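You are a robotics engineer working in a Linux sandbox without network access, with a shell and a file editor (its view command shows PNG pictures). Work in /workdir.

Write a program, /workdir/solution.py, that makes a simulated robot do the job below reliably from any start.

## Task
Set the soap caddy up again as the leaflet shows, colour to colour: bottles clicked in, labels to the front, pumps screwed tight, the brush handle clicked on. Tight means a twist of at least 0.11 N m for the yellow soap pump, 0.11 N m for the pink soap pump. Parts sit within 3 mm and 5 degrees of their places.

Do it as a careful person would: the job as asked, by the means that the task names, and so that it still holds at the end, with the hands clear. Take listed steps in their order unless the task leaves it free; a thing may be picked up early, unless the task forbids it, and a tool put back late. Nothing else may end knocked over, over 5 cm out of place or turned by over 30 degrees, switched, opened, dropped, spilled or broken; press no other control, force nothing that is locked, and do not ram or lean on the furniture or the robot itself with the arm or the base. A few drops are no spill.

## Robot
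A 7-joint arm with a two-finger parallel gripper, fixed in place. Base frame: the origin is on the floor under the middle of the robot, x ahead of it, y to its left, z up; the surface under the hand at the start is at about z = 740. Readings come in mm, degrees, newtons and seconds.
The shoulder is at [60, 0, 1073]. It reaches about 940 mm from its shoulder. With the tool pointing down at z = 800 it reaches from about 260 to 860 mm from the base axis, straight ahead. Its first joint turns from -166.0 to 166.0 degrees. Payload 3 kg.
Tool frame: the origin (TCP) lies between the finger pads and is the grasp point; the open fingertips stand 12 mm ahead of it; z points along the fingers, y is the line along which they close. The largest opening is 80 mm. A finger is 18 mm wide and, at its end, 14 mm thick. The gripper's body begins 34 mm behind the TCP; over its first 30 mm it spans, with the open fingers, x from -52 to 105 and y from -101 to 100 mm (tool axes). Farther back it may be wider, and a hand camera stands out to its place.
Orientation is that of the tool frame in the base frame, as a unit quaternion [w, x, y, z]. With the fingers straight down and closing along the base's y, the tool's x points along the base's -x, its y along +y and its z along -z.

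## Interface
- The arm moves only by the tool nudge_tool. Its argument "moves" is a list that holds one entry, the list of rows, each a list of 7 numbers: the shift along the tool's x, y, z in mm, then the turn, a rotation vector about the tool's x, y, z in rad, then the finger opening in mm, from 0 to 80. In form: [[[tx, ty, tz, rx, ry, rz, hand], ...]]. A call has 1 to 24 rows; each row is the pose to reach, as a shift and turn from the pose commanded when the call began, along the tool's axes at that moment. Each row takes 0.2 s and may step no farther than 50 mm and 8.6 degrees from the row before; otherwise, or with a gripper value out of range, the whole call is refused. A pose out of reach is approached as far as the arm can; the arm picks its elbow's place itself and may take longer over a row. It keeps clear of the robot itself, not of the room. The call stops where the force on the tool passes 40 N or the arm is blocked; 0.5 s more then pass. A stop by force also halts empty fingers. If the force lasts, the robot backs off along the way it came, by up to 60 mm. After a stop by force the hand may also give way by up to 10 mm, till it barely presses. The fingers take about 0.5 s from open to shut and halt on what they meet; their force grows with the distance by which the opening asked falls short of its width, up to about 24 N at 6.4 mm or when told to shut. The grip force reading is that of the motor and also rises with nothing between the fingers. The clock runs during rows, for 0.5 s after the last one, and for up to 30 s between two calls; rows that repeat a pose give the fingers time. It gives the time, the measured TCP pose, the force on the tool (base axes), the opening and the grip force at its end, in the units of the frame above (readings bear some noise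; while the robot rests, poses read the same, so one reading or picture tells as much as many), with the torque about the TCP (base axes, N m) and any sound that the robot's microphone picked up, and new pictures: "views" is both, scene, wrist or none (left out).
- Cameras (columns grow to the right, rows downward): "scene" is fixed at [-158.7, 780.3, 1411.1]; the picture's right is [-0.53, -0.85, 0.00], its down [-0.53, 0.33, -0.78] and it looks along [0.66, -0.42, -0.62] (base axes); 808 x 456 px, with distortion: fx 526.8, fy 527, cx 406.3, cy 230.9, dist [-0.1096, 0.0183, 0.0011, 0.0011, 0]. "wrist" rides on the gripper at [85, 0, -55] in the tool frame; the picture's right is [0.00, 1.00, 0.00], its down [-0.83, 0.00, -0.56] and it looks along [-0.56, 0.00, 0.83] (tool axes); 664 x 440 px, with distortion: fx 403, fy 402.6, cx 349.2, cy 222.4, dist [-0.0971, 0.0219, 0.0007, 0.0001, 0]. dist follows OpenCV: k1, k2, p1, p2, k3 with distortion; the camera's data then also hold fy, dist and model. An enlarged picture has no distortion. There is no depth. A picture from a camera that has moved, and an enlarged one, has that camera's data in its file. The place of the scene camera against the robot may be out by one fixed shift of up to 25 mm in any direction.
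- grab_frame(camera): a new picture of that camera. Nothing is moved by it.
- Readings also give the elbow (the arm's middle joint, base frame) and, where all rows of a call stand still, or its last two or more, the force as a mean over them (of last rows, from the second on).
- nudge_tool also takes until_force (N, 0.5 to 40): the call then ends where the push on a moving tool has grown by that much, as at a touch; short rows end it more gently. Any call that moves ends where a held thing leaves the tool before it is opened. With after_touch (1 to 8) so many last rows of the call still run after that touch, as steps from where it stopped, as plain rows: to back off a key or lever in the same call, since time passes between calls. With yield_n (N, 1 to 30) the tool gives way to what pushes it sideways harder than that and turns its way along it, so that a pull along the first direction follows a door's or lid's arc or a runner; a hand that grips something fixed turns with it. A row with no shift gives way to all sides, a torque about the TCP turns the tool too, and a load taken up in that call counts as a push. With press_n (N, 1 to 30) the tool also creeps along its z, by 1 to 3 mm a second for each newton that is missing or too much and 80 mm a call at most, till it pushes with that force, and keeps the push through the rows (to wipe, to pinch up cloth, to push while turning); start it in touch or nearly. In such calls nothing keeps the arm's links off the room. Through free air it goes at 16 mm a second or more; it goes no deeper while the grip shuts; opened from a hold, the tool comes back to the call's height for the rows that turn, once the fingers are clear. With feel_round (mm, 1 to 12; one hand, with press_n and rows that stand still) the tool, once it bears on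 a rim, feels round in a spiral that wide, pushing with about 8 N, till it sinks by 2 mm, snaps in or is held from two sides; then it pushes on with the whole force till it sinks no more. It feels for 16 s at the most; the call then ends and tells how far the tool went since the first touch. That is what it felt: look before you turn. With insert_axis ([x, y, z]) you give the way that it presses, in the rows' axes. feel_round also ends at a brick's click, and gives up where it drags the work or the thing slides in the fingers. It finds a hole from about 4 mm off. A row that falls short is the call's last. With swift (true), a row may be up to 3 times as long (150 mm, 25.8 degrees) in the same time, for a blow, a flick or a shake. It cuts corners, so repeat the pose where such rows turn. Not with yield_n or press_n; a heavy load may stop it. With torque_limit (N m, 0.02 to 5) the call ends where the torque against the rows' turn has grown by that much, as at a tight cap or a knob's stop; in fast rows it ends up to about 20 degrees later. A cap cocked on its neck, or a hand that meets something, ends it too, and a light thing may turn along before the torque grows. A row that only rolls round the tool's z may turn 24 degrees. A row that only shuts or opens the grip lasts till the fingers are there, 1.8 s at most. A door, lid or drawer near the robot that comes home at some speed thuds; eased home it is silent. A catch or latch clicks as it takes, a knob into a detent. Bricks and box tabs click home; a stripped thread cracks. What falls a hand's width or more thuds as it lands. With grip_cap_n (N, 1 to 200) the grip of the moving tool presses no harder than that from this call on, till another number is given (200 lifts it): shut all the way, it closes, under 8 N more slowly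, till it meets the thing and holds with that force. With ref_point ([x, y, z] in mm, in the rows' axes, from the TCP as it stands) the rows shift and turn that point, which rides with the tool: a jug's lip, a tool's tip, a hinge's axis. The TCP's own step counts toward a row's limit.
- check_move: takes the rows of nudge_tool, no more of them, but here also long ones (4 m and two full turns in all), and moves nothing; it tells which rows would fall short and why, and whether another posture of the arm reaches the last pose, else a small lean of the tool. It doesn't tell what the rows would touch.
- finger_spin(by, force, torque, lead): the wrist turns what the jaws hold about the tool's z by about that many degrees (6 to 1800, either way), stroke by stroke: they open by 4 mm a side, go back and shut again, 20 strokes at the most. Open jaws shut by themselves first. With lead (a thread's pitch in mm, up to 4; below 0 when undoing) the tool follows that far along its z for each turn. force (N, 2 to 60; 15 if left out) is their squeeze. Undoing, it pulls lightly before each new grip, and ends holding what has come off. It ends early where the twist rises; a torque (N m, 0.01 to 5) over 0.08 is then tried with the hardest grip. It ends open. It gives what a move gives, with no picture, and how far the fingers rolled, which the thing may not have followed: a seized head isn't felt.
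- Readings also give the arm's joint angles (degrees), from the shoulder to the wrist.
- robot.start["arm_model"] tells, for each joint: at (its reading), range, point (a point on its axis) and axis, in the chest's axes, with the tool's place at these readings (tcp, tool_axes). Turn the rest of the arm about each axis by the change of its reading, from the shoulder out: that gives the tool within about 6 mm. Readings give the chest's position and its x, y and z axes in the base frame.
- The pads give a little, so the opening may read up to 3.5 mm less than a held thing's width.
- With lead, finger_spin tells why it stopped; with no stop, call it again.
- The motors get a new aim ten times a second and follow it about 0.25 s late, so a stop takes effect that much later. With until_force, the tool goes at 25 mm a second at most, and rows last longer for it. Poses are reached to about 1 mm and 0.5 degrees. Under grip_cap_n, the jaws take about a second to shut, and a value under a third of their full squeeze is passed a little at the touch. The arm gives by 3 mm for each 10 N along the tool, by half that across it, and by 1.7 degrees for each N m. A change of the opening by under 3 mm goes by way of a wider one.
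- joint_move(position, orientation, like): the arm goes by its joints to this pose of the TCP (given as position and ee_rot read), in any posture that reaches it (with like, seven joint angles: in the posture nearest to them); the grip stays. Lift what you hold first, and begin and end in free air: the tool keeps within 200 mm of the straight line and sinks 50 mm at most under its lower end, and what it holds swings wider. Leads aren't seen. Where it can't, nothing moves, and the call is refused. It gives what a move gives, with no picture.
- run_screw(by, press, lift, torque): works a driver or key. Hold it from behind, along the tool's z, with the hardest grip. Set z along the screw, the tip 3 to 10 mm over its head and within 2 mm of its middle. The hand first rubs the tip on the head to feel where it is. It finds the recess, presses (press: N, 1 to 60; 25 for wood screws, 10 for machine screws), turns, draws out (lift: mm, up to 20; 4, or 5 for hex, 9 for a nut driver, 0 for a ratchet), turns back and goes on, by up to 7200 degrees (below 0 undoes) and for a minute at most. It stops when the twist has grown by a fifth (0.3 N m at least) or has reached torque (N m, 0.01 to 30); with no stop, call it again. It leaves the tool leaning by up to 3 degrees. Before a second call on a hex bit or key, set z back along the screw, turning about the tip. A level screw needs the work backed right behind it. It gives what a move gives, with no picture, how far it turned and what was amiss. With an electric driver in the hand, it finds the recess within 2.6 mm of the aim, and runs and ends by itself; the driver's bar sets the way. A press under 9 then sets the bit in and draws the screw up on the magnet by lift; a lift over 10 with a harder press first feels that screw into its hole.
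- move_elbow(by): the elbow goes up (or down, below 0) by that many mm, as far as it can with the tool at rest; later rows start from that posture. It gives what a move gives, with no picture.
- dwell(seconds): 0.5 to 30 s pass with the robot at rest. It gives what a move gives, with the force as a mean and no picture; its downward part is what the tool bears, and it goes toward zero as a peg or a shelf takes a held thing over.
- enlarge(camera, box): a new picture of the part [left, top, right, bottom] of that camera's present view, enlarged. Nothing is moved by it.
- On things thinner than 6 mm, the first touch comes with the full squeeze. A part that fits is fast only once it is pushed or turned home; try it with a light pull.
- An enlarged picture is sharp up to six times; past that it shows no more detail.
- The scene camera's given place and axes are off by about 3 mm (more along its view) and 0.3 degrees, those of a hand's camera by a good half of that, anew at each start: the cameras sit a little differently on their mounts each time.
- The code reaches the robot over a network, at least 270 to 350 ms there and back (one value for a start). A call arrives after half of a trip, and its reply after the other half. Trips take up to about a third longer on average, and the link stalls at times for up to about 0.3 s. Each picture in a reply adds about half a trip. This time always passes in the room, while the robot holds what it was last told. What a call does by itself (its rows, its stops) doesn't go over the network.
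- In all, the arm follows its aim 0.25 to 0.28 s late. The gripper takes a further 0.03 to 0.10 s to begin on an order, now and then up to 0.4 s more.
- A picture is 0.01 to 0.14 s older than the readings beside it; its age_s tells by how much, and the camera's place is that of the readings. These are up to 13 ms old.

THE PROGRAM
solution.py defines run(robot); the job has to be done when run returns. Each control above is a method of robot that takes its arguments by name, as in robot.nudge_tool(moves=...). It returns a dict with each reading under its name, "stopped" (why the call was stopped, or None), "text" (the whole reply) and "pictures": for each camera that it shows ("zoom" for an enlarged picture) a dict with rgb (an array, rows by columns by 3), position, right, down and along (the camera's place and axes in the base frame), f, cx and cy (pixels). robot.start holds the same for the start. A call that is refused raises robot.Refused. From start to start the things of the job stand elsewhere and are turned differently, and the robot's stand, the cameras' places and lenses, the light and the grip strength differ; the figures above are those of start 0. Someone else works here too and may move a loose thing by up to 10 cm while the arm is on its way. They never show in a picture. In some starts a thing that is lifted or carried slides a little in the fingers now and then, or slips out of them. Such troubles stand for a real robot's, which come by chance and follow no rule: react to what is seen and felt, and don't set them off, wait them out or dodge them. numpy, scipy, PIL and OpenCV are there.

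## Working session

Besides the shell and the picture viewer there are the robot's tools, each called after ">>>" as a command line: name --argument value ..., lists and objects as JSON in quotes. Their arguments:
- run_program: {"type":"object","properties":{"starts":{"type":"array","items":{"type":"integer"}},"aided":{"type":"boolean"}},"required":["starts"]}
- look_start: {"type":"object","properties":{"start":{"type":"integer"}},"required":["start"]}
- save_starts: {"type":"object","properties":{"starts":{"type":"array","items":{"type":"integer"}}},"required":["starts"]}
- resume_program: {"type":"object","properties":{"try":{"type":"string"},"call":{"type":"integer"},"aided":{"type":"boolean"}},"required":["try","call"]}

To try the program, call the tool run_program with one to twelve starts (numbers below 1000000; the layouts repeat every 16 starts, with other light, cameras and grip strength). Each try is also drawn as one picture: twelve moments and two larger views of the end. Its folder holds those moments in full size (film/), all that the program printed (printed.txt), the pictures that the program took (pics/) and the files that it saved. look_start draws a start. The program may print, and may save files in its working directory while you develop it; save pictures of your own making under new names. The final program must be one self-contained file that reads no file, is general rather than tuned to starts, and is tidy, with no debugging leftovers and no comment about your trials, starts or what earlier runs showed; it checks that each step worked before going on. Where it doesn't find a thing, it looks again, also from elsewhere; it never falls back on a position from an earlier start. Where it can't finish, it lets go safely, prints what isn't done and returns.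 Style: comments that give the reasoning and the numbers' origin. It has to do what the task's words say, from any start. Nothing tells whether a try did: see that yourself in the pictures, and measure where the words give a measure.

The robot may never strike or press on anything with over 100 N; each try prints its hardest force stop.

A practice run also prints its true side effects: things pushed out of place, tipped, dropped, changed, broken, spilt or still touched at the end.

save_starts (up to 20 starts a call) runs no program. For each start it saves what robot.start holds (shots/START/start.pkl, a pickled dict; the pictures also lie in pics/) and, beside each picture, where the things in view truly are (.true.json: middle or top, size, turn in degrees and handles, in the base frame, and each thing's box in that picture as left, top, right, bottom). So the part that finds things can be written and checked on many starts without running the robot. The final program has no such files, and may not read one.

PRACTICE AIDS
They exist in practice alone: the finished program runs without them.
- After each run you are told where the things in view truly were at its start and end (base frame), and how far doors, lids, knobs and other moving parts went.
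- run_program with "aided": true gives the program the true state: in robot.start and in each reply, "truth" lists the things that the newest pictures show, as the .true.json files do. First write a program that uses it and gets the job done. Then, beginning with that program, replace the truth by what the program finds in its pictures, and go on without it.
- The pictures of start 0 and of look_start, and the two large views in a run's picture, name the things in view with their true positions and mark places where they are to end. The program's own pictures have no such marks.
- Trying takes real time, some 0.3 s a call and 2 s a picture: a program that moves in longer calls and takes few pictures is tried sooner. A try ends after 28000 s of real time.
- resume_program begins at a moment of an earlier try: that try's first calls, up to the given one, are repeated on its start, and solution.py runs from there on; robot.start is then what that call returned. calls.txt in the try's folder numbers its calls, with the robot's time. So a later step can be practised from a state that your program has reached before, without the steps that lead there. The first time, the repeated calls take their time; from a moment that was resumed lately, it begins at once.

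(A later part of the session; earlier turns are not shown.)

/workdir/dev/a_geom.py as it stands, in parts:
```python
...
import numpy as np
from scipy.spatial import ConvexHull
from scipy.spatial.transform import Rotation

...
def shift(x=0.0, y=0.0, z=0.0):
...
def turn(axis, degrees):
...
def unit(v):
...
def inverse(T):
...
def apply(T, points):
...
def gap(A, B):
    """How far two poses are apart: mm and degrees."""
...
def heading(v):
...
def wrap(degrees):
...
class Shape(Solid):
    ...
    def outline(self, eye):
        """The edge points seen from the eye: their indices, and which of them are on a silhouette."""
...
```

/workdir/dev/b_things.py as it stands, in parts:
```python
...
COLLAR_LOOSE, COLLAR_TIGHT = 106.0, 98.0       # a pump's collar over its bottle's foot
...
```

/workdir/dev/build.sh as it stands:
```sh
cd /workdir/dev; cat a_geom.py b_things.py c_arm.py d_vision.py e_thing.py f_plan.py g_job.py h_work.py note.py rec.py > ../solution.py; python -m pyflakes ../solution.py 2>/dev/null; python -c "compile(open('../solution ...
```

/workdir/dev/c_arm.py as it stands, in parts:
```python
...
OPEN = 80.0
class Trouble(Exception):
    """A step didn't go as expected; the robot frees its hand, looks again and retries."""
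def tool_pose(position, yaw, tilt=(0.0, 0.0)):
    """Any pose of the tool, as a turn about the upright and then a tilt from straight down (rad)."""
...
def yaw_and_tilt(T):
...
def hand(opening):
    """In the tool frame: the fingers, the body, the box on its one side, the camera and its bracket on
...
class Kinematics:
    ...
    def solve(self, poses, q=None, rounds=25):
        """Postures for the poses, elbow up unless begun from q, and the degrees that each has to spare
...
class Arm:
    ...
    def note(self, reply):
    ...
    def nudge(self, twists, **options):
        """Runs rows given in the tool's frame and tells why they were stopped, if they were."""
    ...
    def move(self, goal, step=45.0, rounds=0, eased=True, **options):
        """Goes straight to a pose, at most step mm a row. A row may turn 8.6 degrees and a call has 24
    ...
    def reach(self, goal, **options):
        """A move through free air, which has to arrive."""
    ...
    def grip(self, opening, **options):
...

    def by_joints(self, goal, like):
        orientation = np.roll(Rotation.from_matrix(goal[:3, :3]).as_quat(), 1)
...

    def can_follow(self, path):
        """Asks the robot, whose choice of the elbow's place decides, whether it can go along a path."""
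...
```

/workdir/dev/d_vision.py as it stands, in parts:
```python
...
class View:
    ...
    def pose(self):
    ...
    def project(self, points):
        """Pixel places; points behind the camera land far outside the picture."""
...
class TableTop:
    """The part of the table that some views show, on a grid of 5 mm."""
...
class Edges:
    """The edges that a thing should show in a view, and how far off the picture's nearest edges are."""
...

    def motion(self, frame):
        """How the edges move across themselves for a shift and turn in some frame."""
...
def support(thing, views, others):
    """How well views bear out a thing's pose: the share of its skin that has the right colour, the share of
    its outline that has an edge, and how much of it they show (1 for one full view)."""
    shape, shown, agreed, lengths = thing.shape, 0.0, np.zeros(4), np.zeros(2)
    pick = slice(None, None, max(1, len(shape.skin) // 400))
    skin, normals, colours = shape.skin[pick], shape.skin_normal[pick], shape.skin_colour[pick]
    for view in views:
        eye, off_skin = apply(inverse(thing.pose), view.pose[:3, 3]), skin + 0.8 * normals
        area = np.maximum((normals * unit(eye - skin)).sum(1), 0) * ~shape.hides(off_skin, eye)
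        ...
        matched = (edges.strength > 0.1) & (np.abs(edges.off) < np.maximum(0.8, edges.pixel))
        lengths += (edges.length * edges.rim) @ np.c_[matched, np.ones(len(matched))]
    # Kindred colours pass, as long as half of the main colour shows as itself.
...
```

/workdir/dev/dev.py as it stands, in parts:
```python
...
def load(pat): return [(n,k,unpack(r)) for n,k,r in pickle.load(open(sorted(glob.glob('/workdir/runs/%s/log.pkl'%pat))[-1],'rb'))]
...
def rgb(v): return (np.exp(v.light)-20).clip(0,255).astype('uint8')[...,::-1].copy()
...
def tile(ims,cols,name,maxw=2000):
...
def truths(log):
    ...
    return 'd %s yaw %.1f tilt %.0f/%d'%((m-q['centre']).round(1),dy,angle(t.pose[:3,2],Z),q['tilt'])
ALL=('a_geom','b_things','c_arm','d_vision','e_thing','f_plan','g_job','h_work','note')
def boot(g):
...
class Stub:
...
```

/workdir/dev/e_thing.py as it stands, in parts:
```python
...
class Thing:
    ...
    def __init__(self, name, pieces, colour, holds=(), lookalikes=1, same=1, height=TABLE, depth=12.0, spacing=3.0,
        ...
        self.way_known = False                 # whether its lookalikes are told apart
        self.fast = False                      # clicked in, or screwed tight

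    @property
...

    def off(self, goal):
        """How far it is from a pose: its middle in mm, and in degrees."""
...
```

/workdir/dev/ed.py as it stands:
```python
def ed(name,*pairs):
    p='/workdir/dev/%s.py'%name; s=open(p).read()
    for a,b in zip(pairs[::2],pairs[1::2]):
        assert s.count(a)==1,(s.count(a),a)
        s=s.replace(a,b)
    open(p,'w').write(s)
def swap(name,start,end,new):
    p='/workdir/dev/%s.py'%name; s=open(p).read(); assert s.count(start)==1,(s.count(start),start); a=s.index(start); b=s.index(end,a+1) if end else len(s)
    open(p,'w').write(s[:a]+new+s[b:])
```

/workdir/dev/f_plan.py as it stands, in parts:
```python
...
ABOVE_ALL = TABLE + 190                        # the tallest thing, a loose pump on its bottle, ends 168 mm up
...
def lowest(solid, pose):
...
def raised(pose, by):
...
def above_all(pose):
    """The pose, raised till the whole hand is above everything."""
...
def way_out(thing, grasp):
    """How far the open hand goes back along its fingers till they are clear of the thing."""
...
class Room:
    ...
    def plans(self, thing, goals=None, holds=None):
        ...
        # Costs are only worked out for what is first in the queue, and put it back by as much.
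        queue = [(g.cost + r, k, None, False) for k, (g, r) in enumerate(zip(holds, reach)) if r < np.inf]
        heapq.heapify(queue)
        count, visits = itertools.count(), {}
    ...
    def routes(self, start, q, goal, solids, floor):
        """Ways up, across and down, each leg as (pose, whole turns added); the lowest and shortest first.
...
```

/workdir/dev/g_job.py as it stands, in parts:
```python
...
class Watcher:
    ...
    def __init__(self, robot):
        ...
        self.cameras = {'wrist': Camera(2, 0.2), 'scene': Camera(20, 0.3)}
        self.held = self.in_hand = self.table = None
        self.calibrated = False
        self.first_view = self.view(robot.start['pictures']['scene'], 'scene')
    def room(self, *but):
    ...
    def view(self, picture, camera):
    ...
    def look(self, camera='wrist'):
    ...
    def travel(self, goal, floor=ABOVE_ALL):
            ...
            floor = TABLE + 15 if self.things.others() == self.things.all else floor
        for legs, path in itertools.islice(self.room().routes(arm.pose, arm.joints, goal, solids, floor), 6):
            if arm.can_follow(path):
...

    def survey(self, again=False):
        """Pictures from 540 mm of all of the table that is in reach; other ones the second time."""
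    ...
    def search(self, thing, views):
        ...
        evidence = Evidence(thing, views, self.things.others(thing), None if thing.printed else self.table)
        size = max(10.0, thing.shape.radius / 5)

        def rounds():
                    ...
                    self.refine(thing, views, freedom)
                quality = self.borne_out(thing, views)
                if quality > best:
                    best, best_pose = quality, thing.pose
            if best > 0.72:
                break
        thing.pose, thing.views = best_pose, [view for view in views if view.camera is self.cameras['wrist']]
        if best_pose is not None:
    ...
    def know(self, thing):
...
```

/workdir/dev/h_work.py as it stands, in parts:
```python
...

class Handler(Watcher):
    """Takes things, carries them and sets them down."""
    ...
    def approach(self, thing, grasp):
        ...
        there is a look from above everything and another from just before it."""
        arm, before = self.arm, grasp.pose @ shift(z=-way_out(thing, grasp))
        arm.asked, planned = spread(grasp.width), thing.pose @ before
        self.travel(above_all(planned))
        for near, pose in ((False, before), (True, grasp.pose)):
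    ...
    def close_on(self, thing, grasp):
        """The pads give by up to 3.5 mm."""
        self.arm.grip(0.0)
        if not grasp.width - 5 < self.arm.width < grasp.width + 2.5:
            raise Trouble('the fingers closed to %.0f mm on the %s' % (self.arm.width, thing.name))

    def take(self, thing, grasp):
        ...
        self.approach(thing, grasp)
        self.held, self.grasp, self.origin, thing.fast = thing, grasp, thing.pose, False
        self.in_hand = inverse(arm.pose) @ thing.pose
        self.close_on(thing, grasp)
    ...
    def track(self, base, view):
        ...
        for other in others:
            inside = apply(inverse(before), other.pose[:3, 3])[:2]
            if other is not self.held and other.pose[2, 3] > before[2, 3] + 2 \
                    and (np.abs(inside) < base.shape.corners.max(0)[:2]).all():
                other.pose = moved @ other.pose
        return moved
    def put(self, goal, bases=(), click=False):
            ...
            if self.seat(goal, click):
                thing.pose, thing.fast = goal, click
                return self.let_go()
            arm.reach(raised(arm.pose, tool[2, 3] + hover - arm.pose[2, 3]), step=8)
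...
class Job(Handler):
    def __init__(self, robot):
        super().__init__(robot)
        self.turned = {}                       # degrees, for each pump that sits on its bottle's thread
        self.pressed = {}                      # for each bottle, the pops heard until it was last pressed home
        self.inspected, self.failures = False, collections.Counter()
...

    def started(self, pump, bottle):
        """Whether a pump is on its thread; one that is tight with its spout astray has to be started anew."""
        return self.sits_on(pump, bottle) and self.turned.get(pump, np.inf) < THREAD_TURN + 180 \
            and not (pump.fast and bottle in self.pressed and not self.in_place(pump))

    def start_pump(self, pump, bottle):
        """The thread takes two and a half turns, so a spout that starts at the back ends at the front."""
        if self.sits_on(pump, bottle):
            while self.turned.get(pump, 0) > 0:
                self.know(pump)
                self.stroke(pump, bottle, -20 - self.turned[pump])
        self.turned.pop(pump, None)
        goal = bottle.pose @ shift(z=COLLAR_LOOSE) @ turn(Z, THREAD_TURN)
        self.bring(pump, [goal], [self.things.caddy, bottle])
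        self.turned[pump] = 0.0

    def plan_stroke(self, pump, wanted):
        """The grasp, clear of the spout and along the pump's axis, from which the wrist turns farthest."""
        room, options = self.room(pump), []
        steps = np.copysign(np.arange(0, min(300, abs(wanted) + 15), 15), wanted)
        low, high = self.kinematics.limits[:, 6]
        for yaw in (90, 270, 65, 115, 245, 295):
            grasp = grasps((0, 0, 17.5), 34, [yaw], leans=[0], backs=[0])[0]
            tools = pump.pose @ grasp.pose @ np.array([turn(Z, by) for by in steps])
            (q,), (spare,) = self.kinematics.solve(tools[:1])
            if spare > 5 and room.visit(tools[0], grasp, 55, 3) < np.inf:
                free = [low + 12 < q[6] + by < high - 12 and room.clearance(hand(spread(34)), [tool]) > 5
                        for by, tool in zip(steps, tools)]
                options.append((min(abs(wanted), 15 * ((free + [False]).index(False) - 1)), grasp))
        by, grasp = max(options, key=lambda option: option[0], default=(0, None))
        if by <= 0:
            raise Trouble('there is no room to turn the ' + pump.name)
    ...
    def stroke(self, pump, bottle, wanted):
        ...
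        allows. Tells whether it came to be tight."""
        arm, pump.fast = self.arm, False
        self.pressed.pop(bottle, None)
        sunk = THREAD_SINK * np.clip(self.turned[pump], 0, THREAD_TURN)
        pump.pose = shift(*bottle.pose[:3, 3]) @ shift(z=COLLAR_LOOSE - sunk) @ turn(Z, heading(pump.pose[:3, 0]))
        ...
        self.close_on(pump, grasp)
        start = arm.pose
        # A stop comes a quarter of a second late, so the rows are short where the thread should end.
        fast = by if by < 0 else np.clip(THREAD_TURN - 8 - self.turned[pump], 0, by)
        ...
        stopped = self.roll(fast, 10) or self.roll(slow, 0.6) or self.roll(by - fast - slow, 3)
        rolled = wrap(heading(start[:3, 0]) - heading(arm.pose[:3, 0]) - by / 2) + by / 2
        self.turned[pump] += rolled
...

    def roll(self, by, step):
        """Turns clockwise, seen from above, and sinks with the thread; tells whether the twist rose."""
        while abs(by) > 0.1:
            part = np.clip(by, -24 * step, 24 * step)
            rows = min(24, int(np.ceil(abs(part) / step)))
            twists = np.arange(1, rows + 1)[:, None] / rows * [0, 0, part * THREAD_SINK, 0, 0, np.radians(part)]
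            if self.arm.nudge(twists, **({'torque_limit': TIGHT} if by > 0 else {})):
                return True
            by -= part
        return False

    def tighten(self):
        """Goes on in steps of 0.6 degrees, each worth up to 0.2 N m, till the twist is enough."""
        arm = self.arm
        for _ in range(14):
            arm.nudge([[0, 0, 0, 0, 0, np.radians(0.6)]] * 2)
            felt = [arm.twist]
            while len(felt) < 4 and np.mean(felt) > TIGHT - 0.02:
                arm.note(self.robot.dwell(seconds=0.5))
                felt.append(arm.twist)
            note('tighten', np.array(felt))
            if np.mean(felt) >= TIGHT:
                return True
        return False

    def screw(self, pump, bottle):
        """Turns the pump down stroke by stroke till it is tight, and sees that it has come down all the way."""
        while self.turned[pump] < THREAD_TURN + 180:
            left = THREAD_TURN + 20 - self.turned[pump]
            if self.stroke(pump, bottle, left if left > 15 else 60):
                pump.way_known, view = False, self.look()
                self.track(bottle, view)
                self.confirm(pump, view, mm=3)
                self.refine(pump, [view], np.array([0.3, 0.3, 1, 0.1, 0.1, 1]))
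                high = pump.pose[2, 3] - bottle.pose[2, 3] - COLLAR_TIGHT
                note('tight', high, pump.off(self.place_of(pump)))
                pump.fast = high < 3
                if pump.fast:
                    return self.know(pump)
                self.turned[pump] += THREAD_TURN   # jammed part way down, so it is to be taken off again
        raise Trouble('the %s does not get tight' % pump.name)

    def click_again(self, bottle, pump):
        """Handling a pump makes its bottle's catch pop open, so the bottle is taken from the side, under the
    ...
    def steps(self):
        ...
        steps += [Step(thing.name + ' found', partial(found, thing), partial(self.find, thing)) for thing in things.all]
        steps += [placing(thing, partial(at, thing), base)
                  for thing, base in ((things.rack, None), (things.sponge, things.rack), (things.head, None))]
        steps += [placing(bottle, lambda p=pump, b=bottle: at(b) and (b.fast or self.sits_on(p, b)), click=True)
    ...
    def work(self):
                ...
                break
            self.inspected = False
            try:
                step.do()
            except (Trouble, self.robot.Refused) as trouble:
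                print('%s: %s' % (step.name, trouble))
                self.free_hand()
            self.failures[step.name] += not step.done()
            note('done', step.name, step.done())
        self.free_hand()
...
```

```bash
cd /workdir/dev; export OMP_NUM_THREADS=1 OPENBLAS_NUM_THREADS=1; python - <<'E'
exec(open('ed.py').read())
ed('a_geom','from scipy.spatial import ConvexHull\n','from scipy.spatial import ConvexHull, cKDTree\n')
ed('d_vision','''    def motion(self, frame):''','''    def own(self, view, others):
        """Which edges are, as the view sees them, over 2.5 mm from any that the others would show anyway."""
        eye, own = view.pose[:3, 3], np.ones(len(self.points), bool)
        for other in others:
            seen = other.shape.outline(apply(inverse(other.pose), eye))[0]
            theirs = cKDTree(unit(apply(other.pose, other.shape.edge[seen]) - eye))
            own &= theirs.query(unit(self.points - eye))[0] * self.pixel * view.f > 2.5
        return own

    def motion(self, frame):''',
'''    shape, shown, agreed, lengths = thing.shape, 0.0, np.zeros(4), np.zeros(2)
''','''    shape, shown, agreed, lengths = thing.shape, 0.0, np.zeros(4), np.zeros(2)
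    # Next to a larger thing of its own colour it could borrow that one's edges: the empty tray looks like the rack.
    alike = [other for other in others if other.colour == thing.colour
             and np.linalg.norm(other.middle - thing.middle) < other.shape.radius > shape.radius]
''',
'''(edges.length * edges.rim) @''','''(edges.length * edges.rim * edges.own(view, alike)) @''')
E
cd ..; cat > tmp/t12.py <<'E'
exec(open('/workdir/tmp/t5.py').read().split("if __name__")[0])
ims=[]
for run,sel in (('029_start7',(0,60)),('029_start4',(0,82)),('025_start0',(0,110))):
    log=load(run); J=Job(Stub(log[0][2])); views=[]
    for i,(n,k,r) in enumerate(log[:sel[1]]):
        if 'position' in r: J.arm.note(r)
        if n=='grab_frame' and k['camera']=='wrist': views.append((i,J.view(r['pictures']['wrist'],'wrist'),truths([log[i]])))
    first=[v for _,v,_ in views[:5]]; J.table=TableTop(first)
    C=J.things.caddy; J.search(C,first); R=J.things.rack
    for i,v,tr in views:
        c0=C.pose; J.refine(C,[v],mm=3)
        R.pose=J.place_of(R); J.refine(R,[v]); s=support(R,[v],[C])
        if s[2]>0.3:
            print(run,i,np.round(s,2),'dist %.0f'%np.linalg.norm(v.pose[:3,3]-R.middle),tr.get('rack',{}).get('centre'))
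        C.pose=c0
E
python tmp/t12.py
```

```text
029_start7 4 [1.   0.46 0.95] dist 532 [501.0, 105.0, 763.0]
029_start7 8 [1.   0.91 0.88] dist 455 [501.0, 105.0, 763.0]
029_start7 12 [1.   0.93 0.94] dist 499 [501.0, 105.0, 763.0]
029_start7 20 [1.   0.85 0.96] dist 560 [501.0, 105.0, 763.0]
029_start7 24 [0.94 0.42 0.91] dist 322 [501.0, 105.0, 763.0]
029_start7 28 [1.   0.81 0.99] dist 299 [501.0, 105.0, 763.0]
029_start7 33 [0.92 0.53 0.89] dist 326 [501.0, 105.0, 763.0]
029_start7 37 [0.99 0.75 0.91] dist 343 [501.0, 105.0, 763.0]
029_start7 43 [1.   0.78 0.98] dist 234 [501.0, 105.0, 763.0]
029_start7 46 [1.   0.57 0.99] dist 132 [501.0, 105.0, 763.0]
029_start7 53 [1.   0.86 0.96] dist 235 [501.0, 105.0, 763.0]
029_start7 56 [1.   0.59 0.98] dist 133 [501.0, 105.0, 763.0]
029_start4 4 [1.   0.57 0.69] dist 623 [192.0, 563.0, 763.0]
029_start4 8 [1.   0.55 0.96] dist 508 [192.0, 563.0, 763.0]
029_start4 12 [1.   0.69 0.96] dist 535 [192.0, 563.0, 763.0]
029_start4 16 [1.   0.65 0.95] dist 465 [192.0, 563.0, 763.0]
029_start4 20 [1.   0.43 0.95] dist 570 [192.0, 563.0, 763.0]
029_start4 24 [1.   0.47 0.94] dist 334 [192.0, 563.0, 763.0]
029_start4 28 [1.   0.53 0.95] dist 307 [192.0, 563.0, 763.0]
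029_start4 33 [0.93 0.4  0.92] dist 310 [192.0, 563.0, 763.0]
029_start4 38 [0.92 0.42 0.9 ] dist 340 [192.0, 563.0, 763.0]
029_start4 56 [1.   0.47 0.95] dist 126 [455.0, 506.0, 797.0]
029_start4 62 [1.   0.9  0.99] dist 132 [456.0, 507.0, 777.0]
029_start4 80 [0.29 0.6  0.99] dist 164 [456.0, 507.0, 777.0]
025_start0 5 [1.   0.53 0.97] dist 582 [469.0, 534.0, 763.0]
025_start0 9 [1.   0.65 0.95] dist 480 [469.0, 534.0, 763.0]
025_start0 14 [1.   0.87 0.99] dist 540 [469.0, 534.0, 763.0]
025_start0 18 [1.   0.81 0.98] dist 477 [469.0, 534.0, 763.0]
025_start0 22 [1.   0.6  0.98] dist 579 [469.0, 534.0, 763.0]
025_start0 26 [1.   0.44 0.98] dist 336 [469.0, 534.0, 763.0]
025_start0 31 [1.   0.86 0.99] dist 300 [469.0, 534.0, 763.0]
025_start0 37 [0.91 0.45 0.94] dist 332 [469.0, 534.0, 763.0]
025_start0 41 [0.87 0.46 0.88] dist 321 [469.0, 534.0, 763.0]
025_start0 67 [1.   0.77 0.98] dist 237 [520.0, 488.0, 763.0]
025_start0 71 [0.97 0.46 0.94] dist 286 [520.0, 488.0, 763.0]
025_start0 76 [0.91 0.49 0.94] dist 332 [520.0, 488.0, 763.0]
025_start0 80 [0.92 0.29 0.95] dist 286 [520.0, 488.0, 763.0]
025_start0 83 [0.95 0.3  0.36] dist 198 [520.0, 488.0, 763.0]
025_start0 93 [0.99 0.18 0.35] dist 192 [520.0, 488.0, 775.0]
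025_start0 98 [1.   0.43 0.98] dist 128 [590.0, 398.0, 799.0]
```

```bash
cd /workdir; export OMP_NUM_THREADS=1 OPENBLAS_NUM_THREADS=1; cat > tmp/t12.py <<'E'
exec(open('/workdir/tmp/t5.py').read().split("if __name__")[0])
ims=[];raw=[]
for run,sel in (('029_start7',(12,28,43,56)),('029_start4',(62,))):
    log=load(run); J=Job(Stub(log[0][2])); views=[]
    for i,(n,k,r) in enumerate(log[:70]):
        if 'position' in r: J.arm.note(r)
        if n=='grab_frame' and k['camera']=='wrist': views.append((i,J.view(r['pictures']['wrist'],'wrist'),truths([log[i]])))
    first=[v for _,v,_ in views[:5]]; J.table=TableTop(first)
    C=J.things.caddy; J.search(C,first); R=J.things.rack
    for i,v,tr in views:
        if i not in sel: continue
        c0=C.pose; J.refine(C,[v],mm=3)
        R.pose=J.place_of(R); J.refine(R,[v])
        c=v.project(R.middle); h=60*v.f/np.linalg.norm(v.pose[:3,3]-R.middle); px=360; s=px/2/h; M=np.array([[s,0,px/2-c[0]*s],[0,s,px/2-c[1]*s]])
        im=cv2.warpAffine(rgb(v),M,(px,px),flags=cv2.INTER_CUBIC); raw.append(im.copy())
        e=Edges(R,v,[C],0.8); own=e.own(v,[C])
        for p,st,o,pix,w,rim in zip(v.project(e.points),e.strength,e.off,e.pixel,own,e.rim):
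            if rim: cv2.circle(im,tuple((M@np.r_[p,1]).round().astype(int).tolist()),1,(255,0,0) if not w else (0,255,0) if st>0.1 and abs(o)<max(.8,pix) else (0,0,255),-1)
        ims.append(im); C.pose=c0
tile(raw+ims,5,'t12.png')
E
python tmp/t12.py
```

```text
(no output)
```

View /workdir/tmp/t12.png

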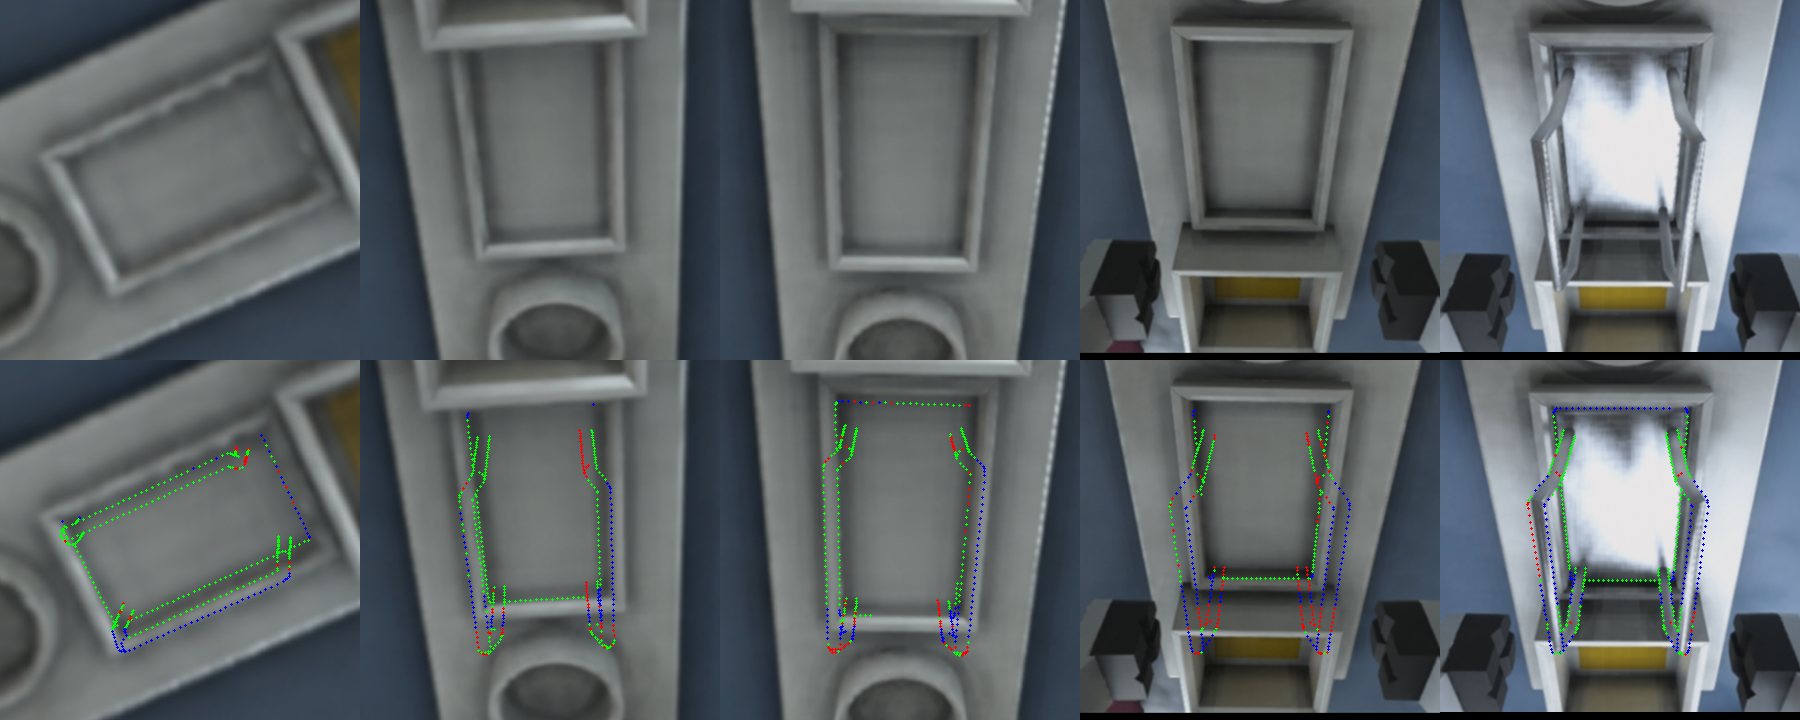

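```bash
cd /workdir/dev; export OMP_NUM_THREADS=1 OPENBLAS_NUM_THREADS=1; python - <<'E'
exec(open('ed.py').read())
ed('a_geom','from scipy.spatial import ConvexHull, cKDTree\n','from scipy.spatial import ConvexHull\n')
swap('d_vision','    def own(self, view, others):','    def motion(self, frame):','')
swap('d_vision','    # Next to a larger thing of its own colour','    pick = slice(None, None, max(1, len(shape.skin) // 400))','')
ed('d_vision','(edges.length * edges.rim * edges.own(view, alike)) @','(edges.length * edges.rim) @')
ed('e_thing','''        self.fast = False                      # clicked in, or screwed tight
''','''        self.lifted = False                    # whether the hand has had it, so that it may be anywhere
        self.seated = False                    # set in by the hand, which felt it go home
        self.fast = False                      # clicked in, or screwed tight
        self.spoilt = []                       # grasps with which something has gone wrong
''',
'''    def off(self, goal):''','''    def covers(self, point):
        """Whether a point is over its foot."""
        return (np.abs(apply(inverse(self.pose), point)[:2]) < self.shape.corners.max(0)[:2]).all()

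    def off(self, goal):''')
ed('f_plan','''        queue = [(g.cost + r, k, None, False) for k, (g, r) in enumerate(zip(holds, reach)) if r < np.inf]
''','''        queue = [(g.cost + r + 1.5 * sum(max(gap(g.pose, other.pose)) < 16 for other in thing.spoilt), k, None, False)
                 for k, (g, r) in enumerate(zip(holds, reach)) if r < np.inf]
''')
ed('c_arm','''    def by_joints(self, goal, like):''','''    def lift_elbow(self):
        """Rolling the wrist to and fro lets the elbow drift aside, where it costs reach and hangs low."""
        if abs(self.joints[2]) > 35:
            self.note(self.robot.move_elbow(by=300))

    def by_joints(self, goal, like):''')
swap('g_job','''        for legs, path in itertools.islice(self.room().routes''','''    def survey(self''','''        arm.lift_elbow()
        for last in (bool(self.held), True):
            for legs, path in itertools.islice(self.room().routes(arm.pose, arm.joints, goal, solids, floor), 6):
                if arm.can_follow(path):
                    for pose, rounds in legs:
                        if rounds or max(gap(arm.aim, pose)) > 2:
                            arm.reach(pose, rounds=rounds, step=35 if self.held else 48)
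                    return
            if last:
                raise Trouble('there is no clear way for the ' + (self.held.name if self.held else 'hand'))
            self.repose(goal)

    def repose(self, goal):
        """Where no straight way leads, the arm goes by its joints to a plain posture on the goal's side, high
        enough for the 50 mm that such a move may sink."""
        arm, shoulder = self.arm, self.kinematics.shoulder
        high = ABOVE_ALL + 170
        plain = tool_pose(shoulder * [1, 1, 0] + 560 * unit((goal[:3, 3] - shoulder) * [1, 1, 0]) + high * Z,
                          yaw_and_tilt(goal)[0])
        arm.move(above_all(arm.pose), step=25)
        arm.move(raised(arm.pose, max(0, high - arm.pose[2, 3])))
        if lowest(hand(OPEN), arm.pose) < ABOVE_ALL + 50:
            arm.reach(shift(*(plain - arm.pose)[:3, 3] / 2) @ arm.pose)
        arm.by_joints(plain, self.kinematics.solve([plain])[0][0])

''')
ed('g_job','''                quality = self.borne_out(thing, views)
''','''                quality = self.borne_out(thing, views)
                # The empty tray's rim and shadows look much like the rack, so any other place for it comes first.
                if thing is self.things.rack and not thing.seated and caddy.pose is not None \\
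                        and caddy.covers(thing.middle):
                    quality = min(quality, 0.56) * thing.lifted
''','''        size = max(10.0, thing.shape.radius / 5)
''','''        size, caddy = max(10.0, thing.shape.radius / 5), self.things.caddy
''')
ed('h_work','''        self.arm.grip(0.0)
        if not grasp''','''        self.arm.grip(0.0)
        thing.lifted = self.arm.width > 2
        if not grasp''',
'''        self.held, self.grasp, self.origin, thing.fast = thing, grasp, thing.pose, False
''','''        self.held, self.origin = thing, thing.pose
        thing.seated = thing.fast = False
''',
'''        arm, before = self.arm, grasp.pose @ shift(z=-way_out(thing, grasp))
''','''        arm, before = self.arm, grasp.pose @ shift(z=-way_out(thing, grasp))
        self.grasp, self.sought = grasp, thing
''',
'''                thing.pose, thing.fast = goal, click
''','''                thing.pose, thing.seated, thing.fast = goal, bool(bases), click
''',
'''            inside = apply(inverse(before), other.pose[:3, 3])[:2]
            if other is not self.held and other.pose[2, 3] > before[2, 3] + 2 \\
                    and (np.abs(inside) < base.shape.corners.max(0)[:2]).all():
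''','''            if other is not self.held and other.pose[2, 3] > before[2, 3] + 2 and base.covers(other.pose[:3, 3]):
''',
'''            self.inspected = False
            try:''','''            self.inspected, self.sought = False, None
            try:''',
'''                print('%s: %s' % (step.name, trouble))
''','''                print('%s: %s' % (step.name, trouble))
                if self.sought and self.failures[step.name]:
                    self.sought.spoilt.append(self.grasp)
''',
'''        steps += [placing(thing, partial(at, thing), base)
''','''        steps += [placing(thing, lambda t=thing: at(t) and (t.seated or t is not things.rack), base)
''')
ed('g_job','''        self.held = self.in_hand = self.table = None
''','''        self.held = self.in_hand = self.sought = self.grasp = self.table = None
''')
E
grep -n "THREAD\|TIGHT" h_work.py
```

```text
7:THREAD_TURN = 900.0                            # degrees from the thread's first catch to tight
8:THREAD_SINK = (COLLAR_LOOSE - COLLAR_TIGHT) / THREAD_TURN
9:TIGHT = 0.15                                   # N m: the 0.11 asked for, and three times the noise of a mean of four readings
236:            places[things.bottles[colour]], places[things.pumps[colour]] = (x, 0, 0), (x, 0, COLLAR_TIGHT)
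244:                places.append(raised(places[-1], COLLAR_LOOSE - COLLAR_TIGHT))
271:        return self.sits_on(pump, bottle) and self.turned.get(pump, np.inf) < THREAD_TURN + 180 \
281:        goal = bottle.pose @ shift(z=COLLAR_LOOSE) @ turn(Z, THREAD_TURN)
308:        sunk = THREAD_SINK * np.clip(self.turned[pump], 0, THREAD_TURN)
320:        fast = by if by < 0 else np.clip(THREAD_TURN - 8 - self.turned[pump], 0, by)
321:        slow = min(by - fast, max(0, THREAD_TURN + 20 - self.turned[pump] - fast))
325:        pump.pose, pump.views = pump.pose @ turn(Z, -rolled) @ shift(z=-THREAD_SINK * rolled), []
337:            twists = np.arange(1, rows + 1)[:, None] / rows * [0, 0, part * THREAD_SINK, 0, 0, np.radians(part)]
338:            if self.arm.nudge(twists, **({'torque_limit': TIGHT} if by > 0 else {})):
349:            while len(felt) < 4 and np.mean(felt) > TIGHT - 0.02:
353:            if np.mean(felt) >= TIGHT:
359:        while self.turned[pump] < THREAD_TURN + 180:
360:            left = THREAD_TURN + 20 - self.turned[pump]
366:                high = pump.pose[2, 3] - bottle.pose[2, 3] - COLLAR_TIGHT
371:                self.turned[pump] += THREAD_TURN   # jammed part way down, so it is to be taken off again
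```

```bash
cd /workdir/dev; export OMP_NUM_THREADS=1 OPENBLAS_NUM_THREADS=1; python - <<'E'
exec(open('ed.py').read())
swap('h_work','THREAD_TURN = 900.0','class Handler','''THREAD_TURN = 900.0                            # degrees from the thread's first catch to tight, roughly
THREAD_SINK = (COLLAR_LOOSE - COLLAR_TIGHT) / THREAD_TURN
TIGHT = 0.11                                   # N m, as the task asks
TWIST_NOISE = 0.021                            # N m, the scatter of one reading


''')
ed('h_work','''        self.turned = {}                       # degrees, for each pump that sits on its bottle's thread
''','''        self.thread = THREAD_TURN              # as last measured
        self.turned = {}                       # degrees, for each pump that sits on its bottle's thread
        self.astray = set()                    # pumps that are to come off again
        self.restarts = collections.Counter()
''')
swap('h_work','    def started(self, pump, bottle):','    def plan_stroke','''    def started(self, pump, bottle):
        return self.sits_on(pump, bottle) and pump in self.turned and pump not in self.astray

    def start_pump(self, pump, bottle):
        """The thread catches wherever the pump is set on, so the spout starts as far round from the front as
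        the thread will turn it. A pump that is on already is undone first."""
        for _ in range(14):
            if not self.sits_on(pump, bottle) or self.turned.get(pump, 0) <= 0:
                break
            self.stroke(pump, bottle, -20 - self.turned[pump])
            sunk = self.read_thread(pump, bottle)
            if sunk > max(0, self.turned[pump]) + 180:
                self.turned[pump] = sunk
        else:
            raise Trouble('the %s does not come off' % pump.name)
        self.turned.pop(pump, None)
        self.astray.discard(pump)
        self.bring(pump, [bottle.pose @ shift(z=COLLAR_LOOSE) @ turn(Z, self.thread)], [self.things.caddy, bottle])
        self.turned[pump] = 0.0

    def read_thread(self, pump, bottle):
        """Measures a pump on its bottle, and tells by its height how many degrees it has gone down the thread."""
        view = self.look()
        self.track(bottle, view)
        self.confirm(pump, view, mm=3)
        self.tell_way(pump)
        self.refine(pump, [view], np.array([0.3, 0.3, 1, 0.1, 0.1, 1]))
        note('thread', self.turned[pump], (bottle.pose[2, 3] + COLLAR_LOOSE - pump.pose[2, 3]) / THREAD_SINK, heading(pump.pose[:3, 0]), heading(bottle.pose[:3, 0]))
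        return (bottle.pose[2, 3] + COLLAR_LOOSE - pump.pose[2, 3]) / THREAD_SINK

''')
ed('h_work','''        arm, pump.fast = self.arm, False
        self.pressed.pop(bottle, None)
''','''        self.know(pump)
        arm, pump.fast = self.arm, False
        self.pressed.pop(bottle, None)
''')
swap('h_work','''        start = arm.pose
        # A stop comes''','''        rolled = wrap(heading(start''','''        start, stopped, count = arm.pose, False, self.turned[pump]
        if by < 0:
            self.roll(-6, 1.5)
            self.roll(by + 6, 10)
        else:                                  # a stop comes a quarter of a second late: short rows near the end
            ends = np.clip(self.thread + np.array([-np.inf, -120, -12, 12, np.inf]) - count, 0, by)
            stopped = any(map(self.roll, np.diff(ends), (10, 4, 1, 4)))
''')
swap('h_work','    def roll(self, by, step):','    def click_again','''    def roll(self, by, step):
        """Turns clockwise, seen from above, and sinks with the thread; tells whether the twist rose."""
        while abs(by) > 0.1:
            part = np.clip(by, -24 * step, 24 * step)
            rows = min(24, int(np.ceil(abs(part) / step)))
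            twists = np.arange(1, rows + 1)[:, None] / rows * [0, 0, part * THREAD_SINK, 0, 0, np.radians(part)]
            if self.arm.nudge(twists, **({'torque_limit': TIGHT + TWIST_NOISE} if by > 0 else {})):
                return True
            by -= part
        return False

    def tighten(self):
        """Goes on in steps of 0.6 degrees, each worth up to 0.2 N m, till the twist is enough beyond doubt.
        The pads may slip at little more than is asked; then it takes the mean of many readings to tell."""
        felt = []
        for _ in range(24):
            self.arm.nudge([[0, 0, 0, 0, 0, np.radians(0.6)]] * 2)
            felt.append(self.arm.twist)
            counts = np.arange(1, len(felt) + 1)
            if (np.cumsum(felt[::-1]) / counts > TIGHT + 4 * TWIST_NOISE / np.sqrt(counts)).any():
                note('tighten', np.array(felt))
                return True
        note('not tight', np.array(felt))
        return False

    def screw(self, pump, bottle):
        """Turns the pump down stroke by stroke till it is tight. It has to come off again if it doesn't sink
        with its turning, jams on the way, or ends with its spout astray."""
        for _ in range(12):
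            tight = self.stroke(pump, bottle, max(60, self.thread + 30 - self.turned[pump]))
            sunk = self.read_thread(pump, bottle)
            if sunk < (THREAD_TURN if tight else min(self.turned[pump], THREAD_TURN)) - 300:
                self.astray.add(pump)
                raise Trouble('the %s does not follow its thread' % pump.name)
            if tight:
                break
        else:
            raise Trouble('the %s does not get tight' % pump.name)
        pump.fast, pump.way_known = True, False
        self.know(pump)
        short = wrap(heading(pump.pose[:3, 0]) - heading(bottle.pose[:3, 0]))
        note('tight', short, self.thread)
        if abs(short) > 2:
            self.thread -= short
        if abs(short) > 3.5 and self.restarts[pump] < 2:
            self.restarts[pump] += 1
            self.astray.add(pump)

''')
E
bash build.sh
```

```text
(no output)
```

>>> run_program --starts '[4,7,1,9,11,12]' --aided true

```text
start 4: the program ran to its end; ended at 2251 s after 974 calls; force stops 0; side effects: none; picture: runs/031_start4/film.png
truly, at the start (base frame, mm): soap caddy middle [452.0, 476.0, 760.0], turned -97.0 degrees; sponge rack middle [192.0, 563.0, 763.0], turned 74.0 degrees; scouring sponge middle [608.0, 196.0, 768.0], turned 24.0 degrees; brush head middle [157.0, 685.0, 763.0], turned -61.0 degrees; dish soap bottle middle [302.0, 837.0, 796.0], turned 83.0 degrees; yellow soap pump middle [620.0, 340.0, 811.0], turned -13.0 degrees; hand soap bottle middle [389.0, 736.0, 796.0], turned -150.0 degrees; pink soap pump middle [673.0, 328.0, 811.0], turned -13.0 degrees; brush handle middle [729.0, 326.0, 806.0], turned -13.0 degrees; drying stand middle [676.0, 338.0, 781.0], turned -13.0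 degrees
truly, at the end (base frame, mm): soap caddy middle [452.0, 474.0, 760.0], turned -96.0 degrees; sponge rack middle [456.0, 505.0, 777.0], turned 84.0 degrees; scouring sponge middle [456.0, 505.0, 786.0], turned -96.0 degrees; brush head middle [447.0, 425.0, 777.0], turned -99.0 degrees; dish soap bottle middle [464.0, 586.0, 810.0], turned -97.0 degrees; yellow soap pump middle [454.0, 588.0, 841.0], turned -99.0 degrees; hand soap bottle middle [440.0, 362.0, 810.0], turned -98.0 degrees; pink soap pump middle [433.0, 354.0, 841.0], turned -39.0 degrees; brush handle middle [447.0, 425.0, 848.0], turned 6.0 degrees; drying stand middle [676.0, 338.0, 781.0], turned -13.0 degrees; leaflet middle [704.0, 719.0, 873.0], turned -44.0 degrees
pink pump on its bottle: the fingers touched the pink pump
pink pump tight: the fingers touched the pink pump
yellow bottle still clicked in: there is no clear way for the hand
yellow bottle still clicked in: there is no clear way for the hand
yellow bottle still clicked in: there is no clear way for the hand
The caddy is set up.
calls 974 cpu 190

start 7: the program ran to its end; ended at 399 s after 191 calls; force stops 0; side effects: none; picture: runs/031_start7/film.png
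truly, at the start (base frame, mm): soap caddy middle [531.0, 301.0, 760.0], turned -26.0 degrees; sponge rack middle [501.0, 105.0, 763.0], turned -28.0 degrees; scouring sponge middle [846.0, 161.0, 768.0], turned -171.0 degrees; brush head middle [364.0, 602.0, 763.0], turned 0.0 degrees; dish soap bottle middle [286.0, 427.0, 796.0], turned -6.0 degrees; yellow soap pump middle [573.0, 134.0, 772.0], turned 84.0 degrees; hand soap bottle middle [401.0, 480.0, 796.0], turned 79.0 degrees; pink soap pump middle [733.0, 19.0, 811.0], turned -26.0 degrees; brush handle middle [787.0, 5.0, 806.0], turned -26.0 degrees; drying stand middle [737.0, 29.0, 781.0], turned -26.0 degrees
truly, at the end (base frame, mm): soap caddy middle [530.0, 301.0, 760.0], turned -26.0 degrees; sponge rack middle [502.0, 315.0, 777.0], turned -26.0 degrees; scouring sponge middle [503.0, 314.0, 786.0], turned -26.0 degrees; brush head middle [575.0, 279.0, 777.0], turned -11.0 degrees; dish soap bottle middle [429.0, 351.0, 810.0], turned -25.0 degrees; yellow soap pump middle [574.0, 133.0, 772.0], turned 83.0 degrees; hand soap bottle middle [632.0, 251.0, 810.0], turned -26.0 degrees; pink soap pump middle [733.0, 19.0, 811.0], turned -26.0 degrees; brush handle middle [787.0, 5.0, 806.0], turned -26.0 degrees; drying stand middle [737.0, 29.0, 781.0], turned -26.0 degrees; leaflet middle [711.0, 525.0, 873.0], turned -43.0 degrees
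rack in place: the fingers touched something on the way to the rack
rack in place: the fingers touched something on the way to the rack
yellow pump on its bottle: there is no way to take the yellow pump
yellow pump on its bottle: there is no way to take the yellow pump
yellow pump on its bottle: there is no way to take the yellow pump
yellow pump on its bottle: there is no way to take the yellow pump
yellow pump on its bottle: there is no way to take the yellow pump
yellow pump on its bottle: there is no way to take the yellow pump
yellow pump on its bottle: there is no way to take the yellow pump
Not done: yellow pump on its bottle, yellow pump tight, pink pump on its bottle, pink pump tight, yellow bottle still clicked in, pink bottle still clicked in, brush handle clicked in place, the result checked
calls 191 cpu 81

start 1: the program ran to its end; ended at 2142 s after 950 calls; force stops 0; side effects: none; picture: runs/031_start1/film.png
truly, at the start (base frame, mm): soap caddy middle [495.0, 372.0, 760.0], turned -41.0 degrees; sponge rack middle [301.0, 379.0, 763.0], turned -15.0 degrees; scouring sponge middle [596.0, 45.0, 768.0], turned 133.0 degrees; brush head middle [542.0, 479.0, 763.0], turned 162.0 degrees; dish soap bottle middle [182.0, 681.0, 796.0], turned 8.0 degrees; yellow soap pump middle [719.0, 277.0, 811.0], turned 57.0 degrees; hand soap bottle middle [321.0, 516.0, 796.0], turned 12.0 degrees; pink soap pump middle [778.0, 221.0, 811.0], turned -38.0 degrees; brush handle middle [828.0, 195.0, 806.0], turned -38.0 degrees
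truly, at the end (base frame, mm): soap caddy middle [495.0, 372.0, 760.0], turned -41.0 degrees; sponge rack middle [472.0, 393.0, 777.0], turned -41.0 degrees; scouring sponge middle [472.0, 393.0, 786.0], turned -42.0 degrees; brush head middle [532.0, 339.0, 777.0], turned 113.0 degrees; dish soap bottle middle [410.0, 447.0, 810.0], turned -42.0 degrees; yellow soap pump middle [404.0, 440.0, 841.0], turned -40.0 degrees; hand soap bottle middle [580.0, 298.0, 810.0], turned -43.0 degrees; pink soap pump middle [573.0, 290.0, 841.0], turned -40.0 degrees; brush handle middle [532.0, 339.0, 848.0], turned -15.0 degrees; drying stand middle [784.0, 229.0, 781.0], turned -38.0 degrees; leaflet middle [670.0, 569.0, 873.0], turned -48.0 degrees
brush head in place: there is no clear way for the hand
brush head in place: there is no clear way for the hand
brush head in place: moved: brush head
yellow bottle still clicked in: the yellow pump is not where it was
pink bottle still clicked in: the pink pump is not where it was
brush head in place: there is no way to take the brush head
brush head in place: there is no way to take the brush head
brush head in place: there is no way to take the brush head
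brush head in place: there is no way to take the brush head
Not done: brush head in place, the result checked
calls 950 cpu 234

start 9: the program ran to its end; ended at 532 s after 264 calls; force stops 0; side effects: none; picture: runs/031_start9/film.png
truly, at the start (base frame, mm): soap caddy middle [607.0, 467.0, 760.0], turned -35.0 degrees; sponge rack middle [367.0, 482.0, 763.0], turned 149.0 degrees; scouring sponge middle [541.0, 241.0, 768.0], turned 29.0 degrees; brush head middle [322.0, 582.0, 763.0], turned 85.0 degrees; dish soap bottle middle [368.0, 718.0, 796.0], turned 61.0 degrees; yellow soap pump middle [788.0, 266.0, 811.0], turned -26.0 degrees; hand soap bottle middle [403.0, 629.0, 796.0], turned -111.0 degrees; pink soap pump middle [837.0, 242.0, 811.0], turned -26.0 degrees; brush handle middle [891.0, 227.0, 806.0], turned -26.0 degrees
truly, at the end (base frame, mm): soap caddy middle [607.0, 467.0, 760.0], turned -35.0 degrees; sponge rack middle [582.0, 485.0, 777.0], turned 145.0 degrees; scouring sponge middle [583.0, 485.0, 786.0], turned -35.0 degrees; dish soap bottle middle [368.0, 718.0, 796.0], turned 61.0 degrees; yellow soap pump middle [788.0, 266.0, 811.0], turned -26.0 degrees; hand soap bottle middle [403.0, 629.0, 796.0], turned -111.0 degrees; pink soap pump middle [837.0, 242.0, 811.0], turned -26.0 degrees; brush handle middle [891.0, 227.0, 806.0], turned -26.0 degrees; leaflet middle [728.0, 705.0, 873.0], turned -58.0 degrees
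brush head in place: moved: brush head
yellow bottle clicked in place: moved: pink bottle
yellow bottle clicked in place: moved: pink bottle
yellow bottle clicked in place: moved: yellow bottle
yellow bottle clicked in place: moved: yellow bottle, pink bottle
yellow bottle clicked in place: moved: yellow bottle
yellow bottle clicked in place: moved: yellow bottle, pink bottle
yellow bottle clicked in place: moved: yellow bottle
Not done: yellow bottle clicked in place, pink bottle clicked in place, yellow pump on its bottle, yellow pump tight, pink pump on its bottle, pink pump tight, yellow bottle still clicked in, pink bottle still clicked in, brush handle clicked in place, the result checked
calls 264 cpu 135

start 11: the program ran to its end; ended at 1273 s after 559 calls; force stops 0; side effects: none; picture: runs/031_start11/film.png
truly, at the start (base frame, mm): soap caddy middle [606.0, 410.0, 760.0], turned -37.0 degrees; sponge rack middle [209.0, 587.0, 763.0], turned 171.0 degrees; scouring sponge middle [599.0, 253.0, 768.0], turned -52.0 degrees; brush head middle [397.0, 442.0, 763.0], turned 102.0 degrees; dish soap bottle middle [407.0, 780.0, 796.0], turned 77.0 degrees; yellow soap pump middle [728.0, 148.0, 811.0], turned -57.0 degrees; hand soap bottle middle [507.0, 622.0, 796.0], turned 96.0 degrees; pink soap pump middle [758.0, 102.0, 811.0], turned -57.0 degrees; brush handle middle [796.0, 62.0, 806.0], turned -57.0 degrees; drying stand middle [766.0, 108.0, 781.0], turned -57.0 degrees
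truly, at the end (base frame, mm): soap caddy middle [607.0, 410.0, 760.0], turned -37.0 degrees; sponge rack middle [582.0, 428.0, 777.0], turned 143.0 degrees; scouring sponge middle [583.0, 428.0, 786.0], turned -37.0 degrees; brush head middle [647.0, 381.0, 777.0], turned 96.0 degrees; dish soap bottle middle [516.0, 478.0, 810.0], turned -38.0 degrees; yellow soap pump middle [510.0, 470.0, 841.0], turned -39.0 degrees; hand soap bottle middle [697.0, 342.0, 810.0], turned -38.0 degrees; pink soap pump middle [691.0, 334.0, 841.0], turned -38.0 degrees; brush handle middle [647.0, 381.0, 848.0], turned -37.0 degrees; leaflet middle [816.0, 575.0, 873.0], turned -36.0 degrees
yellow pump tight: the fingers touched the yellow pump
The caddy is set up.
calls 559 cpu 138

start 12: the program ran to its end; ended at 2101 s after 958 calls; force stops 0; side effects: none; picture: runs/031_start12/film.png
truly, at the start (base frame, mm): soap caddy middle [556.0, 387.0, 760.0], turned -87.0 degrees; sponge rack middle [289.0, 603.0, 763.0], turned 130.0 degrees; scouring sponge middle [459.0, 211.0, 768.0], turned -76.0 degrees; brush head middle [235.0, 478.0, 763.0], turned 141.0 degrees; dish soap bottle middle [390.0, 778.0, 796.0], turned -171.0 degrees; yellow soap pump middle [729.0, 265.0, 811.0], turned -42.0 degrees; hand soap bottle middle [409.0, 541.0, 796.0], turned -51.0 degrees; pink soap pump middle [770.0, 228.0, 811.0], turned -42.0 degrees; brush handle middle [818.0, 199.0, 806.0], turned -42.0 degrees
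truly, at the end (base frame, mm): soap caddy middle [556.0, 385.0, 760.0], turned -87.0 degrees; sponge rack middle [554.0, 416.0, 777.0], turned 94.0 degrees; scouring sponge middle [554.0, 417.0, 786.0], turned -87.0 degrees; brush head middle [559.0, 336.0, 777.0], turned 107.0 degrees; dish soap bottle middle [549.0, 498.0, 810.0], turned -88.0 degrees; yellow soap pump middle [539.0, 498.0, 841.0], turned -87.0 degrees; hand soap bottle middle [562.0, 273.0, 810.0], turned -89.0 degrees; pink soap pump middle [552.0, 272.0, 841.0], turned -84.0 degrees; brush handle middle [559.0, 336.0, 848.0], turned -20.0 degrees; leaflet middle [687.0, 663.0, 873.0], turned -42.0 degrees; drying stand middle [777.0, 236.0, 781.0], turned -42.0 degrees
sponge in place: moved: yellow bottle
sponge in place: moved: yellow bottle
sponge in place: moved: yellow bottle
pink pump on its bottle: the fingers touched the pink pump
yellow bottle still clicked in: the yellow pump is not where it was
The caddy is set up.
calls 958 cpu 165
```

```bash
cd /workdir; for s in 4 12 1 11; do echo == $s; grep "tight\|PRINT" runs/031_start$s/notes.txt | grep -v "done\|^.*stroke" | cut -c1-120; done
```

```text
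== 4
[263] tighten [0.15, 0.19]
[266] tight 6.81 900.00
[386] tighten [0.12, 0.16, 0.21]
[389] tight 5.26 893.19
[514] tighten [0.13, 0.15, 0.09, 0.13, 0.11, 0.16, 0.14, 0.17, 0.13, 0.15]
[517] tight -1.57 887.93
[601] tighten [0.08, 0.14, 0.15, 0.12, 0.11, 0.15, 0.15, 0.16, 0.17]
[604] tight -3.87 887.93
[620] PRINT pink pump on its bottle: the fingers touched the pink pump
[691] PRINT pink pump tight: the fingers touched the pink pump
[761] tighten [0.1, 0.14, 0.12, 0.14, 0.16, 0.15, 0.18]
[764] tight -58.65 891.80
[889] tighten [0.01, 0.05, 0.12, 0.12, 0.09, 0.1, 0.12, 0.13, 0.15, 0.15, 0.17, 0.15]
[898] tight 59.88 950.44
[901] PRINT yellow bottle still clicked in: there is no clear way for the hand
[905] PRINT yellow bottle still clicked in: there is no clear way for the hand
[909] PRINT yellow bottle still clicked in: there is no clear way for the hand
[974] PRINT The caddy is set up.
== 12
[70] PRINT sponge in place: moved: yellow bottle
[83] PRINT sponge in place: moved: yellow bottle
[100] PRINT sponge in place: moved: yellow bottle
[280] tighten [0.14, 0.23]
[283] tight -133.10 900.00
[409] tighten [-0.02, 0.0, 0.03, 0.05, 0.14, 0.16, 0.09, 0.18, 0.19]
[412] tight 136.89 1033.10
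[538] tighten [0.13, 0.14, 0.19, 0.16]
[541] tight -111.86 896.20
[611] tighten [0.02, 0.12, 0.2]
[614] tight 107.40 1008.07
[735] tighten [0.21]
[738] tight 5.04 900.67
[784] PRINT pink pump on its bottle: the fingers touched the pink pump
[879] tighten [0.13, 0.16, 0.16, 0.17]
[882] tight 2.54 895.62
[896] PRINT yellow bottle still clicked in: the yellow pump is not where it was
[958] PRINT The caddy is set up.
== 1
[95] PRINT brush head in place: there is no clear way for the hand
[99] PRINT brush head in place: there is no clear way for the hand
[109] PRINT brush head in place: moved: brush head
[273] tighten [0.11, 0.17, 0.15, 0.15, 0.21]
[281] tight 9.66 900.00
[409] tighten [0.08, 0.16, 0.13, 0.13, 0.16, 0.13, 0.17]
[417] tight 2.19 890.34
[507] tighten [0.06, 0.09, 0.14, 0.15, 0.11, 0.12, 0.11, 0.17, 0.16, 0.12, 0.15, 0.18]
[520] tight -3.86 888.15
[645] tighten [0.18, 0.13, 0.16, 0.13, 0.18]
[653] tight -3.90 892.00
[780] tighten [0.04, 0.14, 0.14, 0.14, 0.16, 0.17]
[788] tight 5.23 895.90
[891] PRINT yellow bottle still clicked in: the yellow pump is not where it was
[920] PRINT pink bottle still clicked in: the pink pump is not where it was
[945] PRINT brush head in place: there is no way to take the brush head
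[946] PRINT brush head in place: there is no way to take the brush head
[947] PRINT brush head in place: there is no way to take the brush head
[948] PRINT brush head in place: there is no way to take the brush head
== 11
[206] PRINT yellow pump tight: the fingers touched the yellow pump
[250] tighten [-0.01, 0.17, 0.2]
[258] tight -0.88 900.00
[334] tighten [0.0, 0.18, 0.16]
[347] tight 7.03 900.00
[478] tighten [0.03, 0.12, 0.13, 0.14, 0.15, 0.12, 0.15, 0.14, 0.14, 0.18]
[491] tight 1.16 892.97
[559] PRINT The caddy is set up.
```

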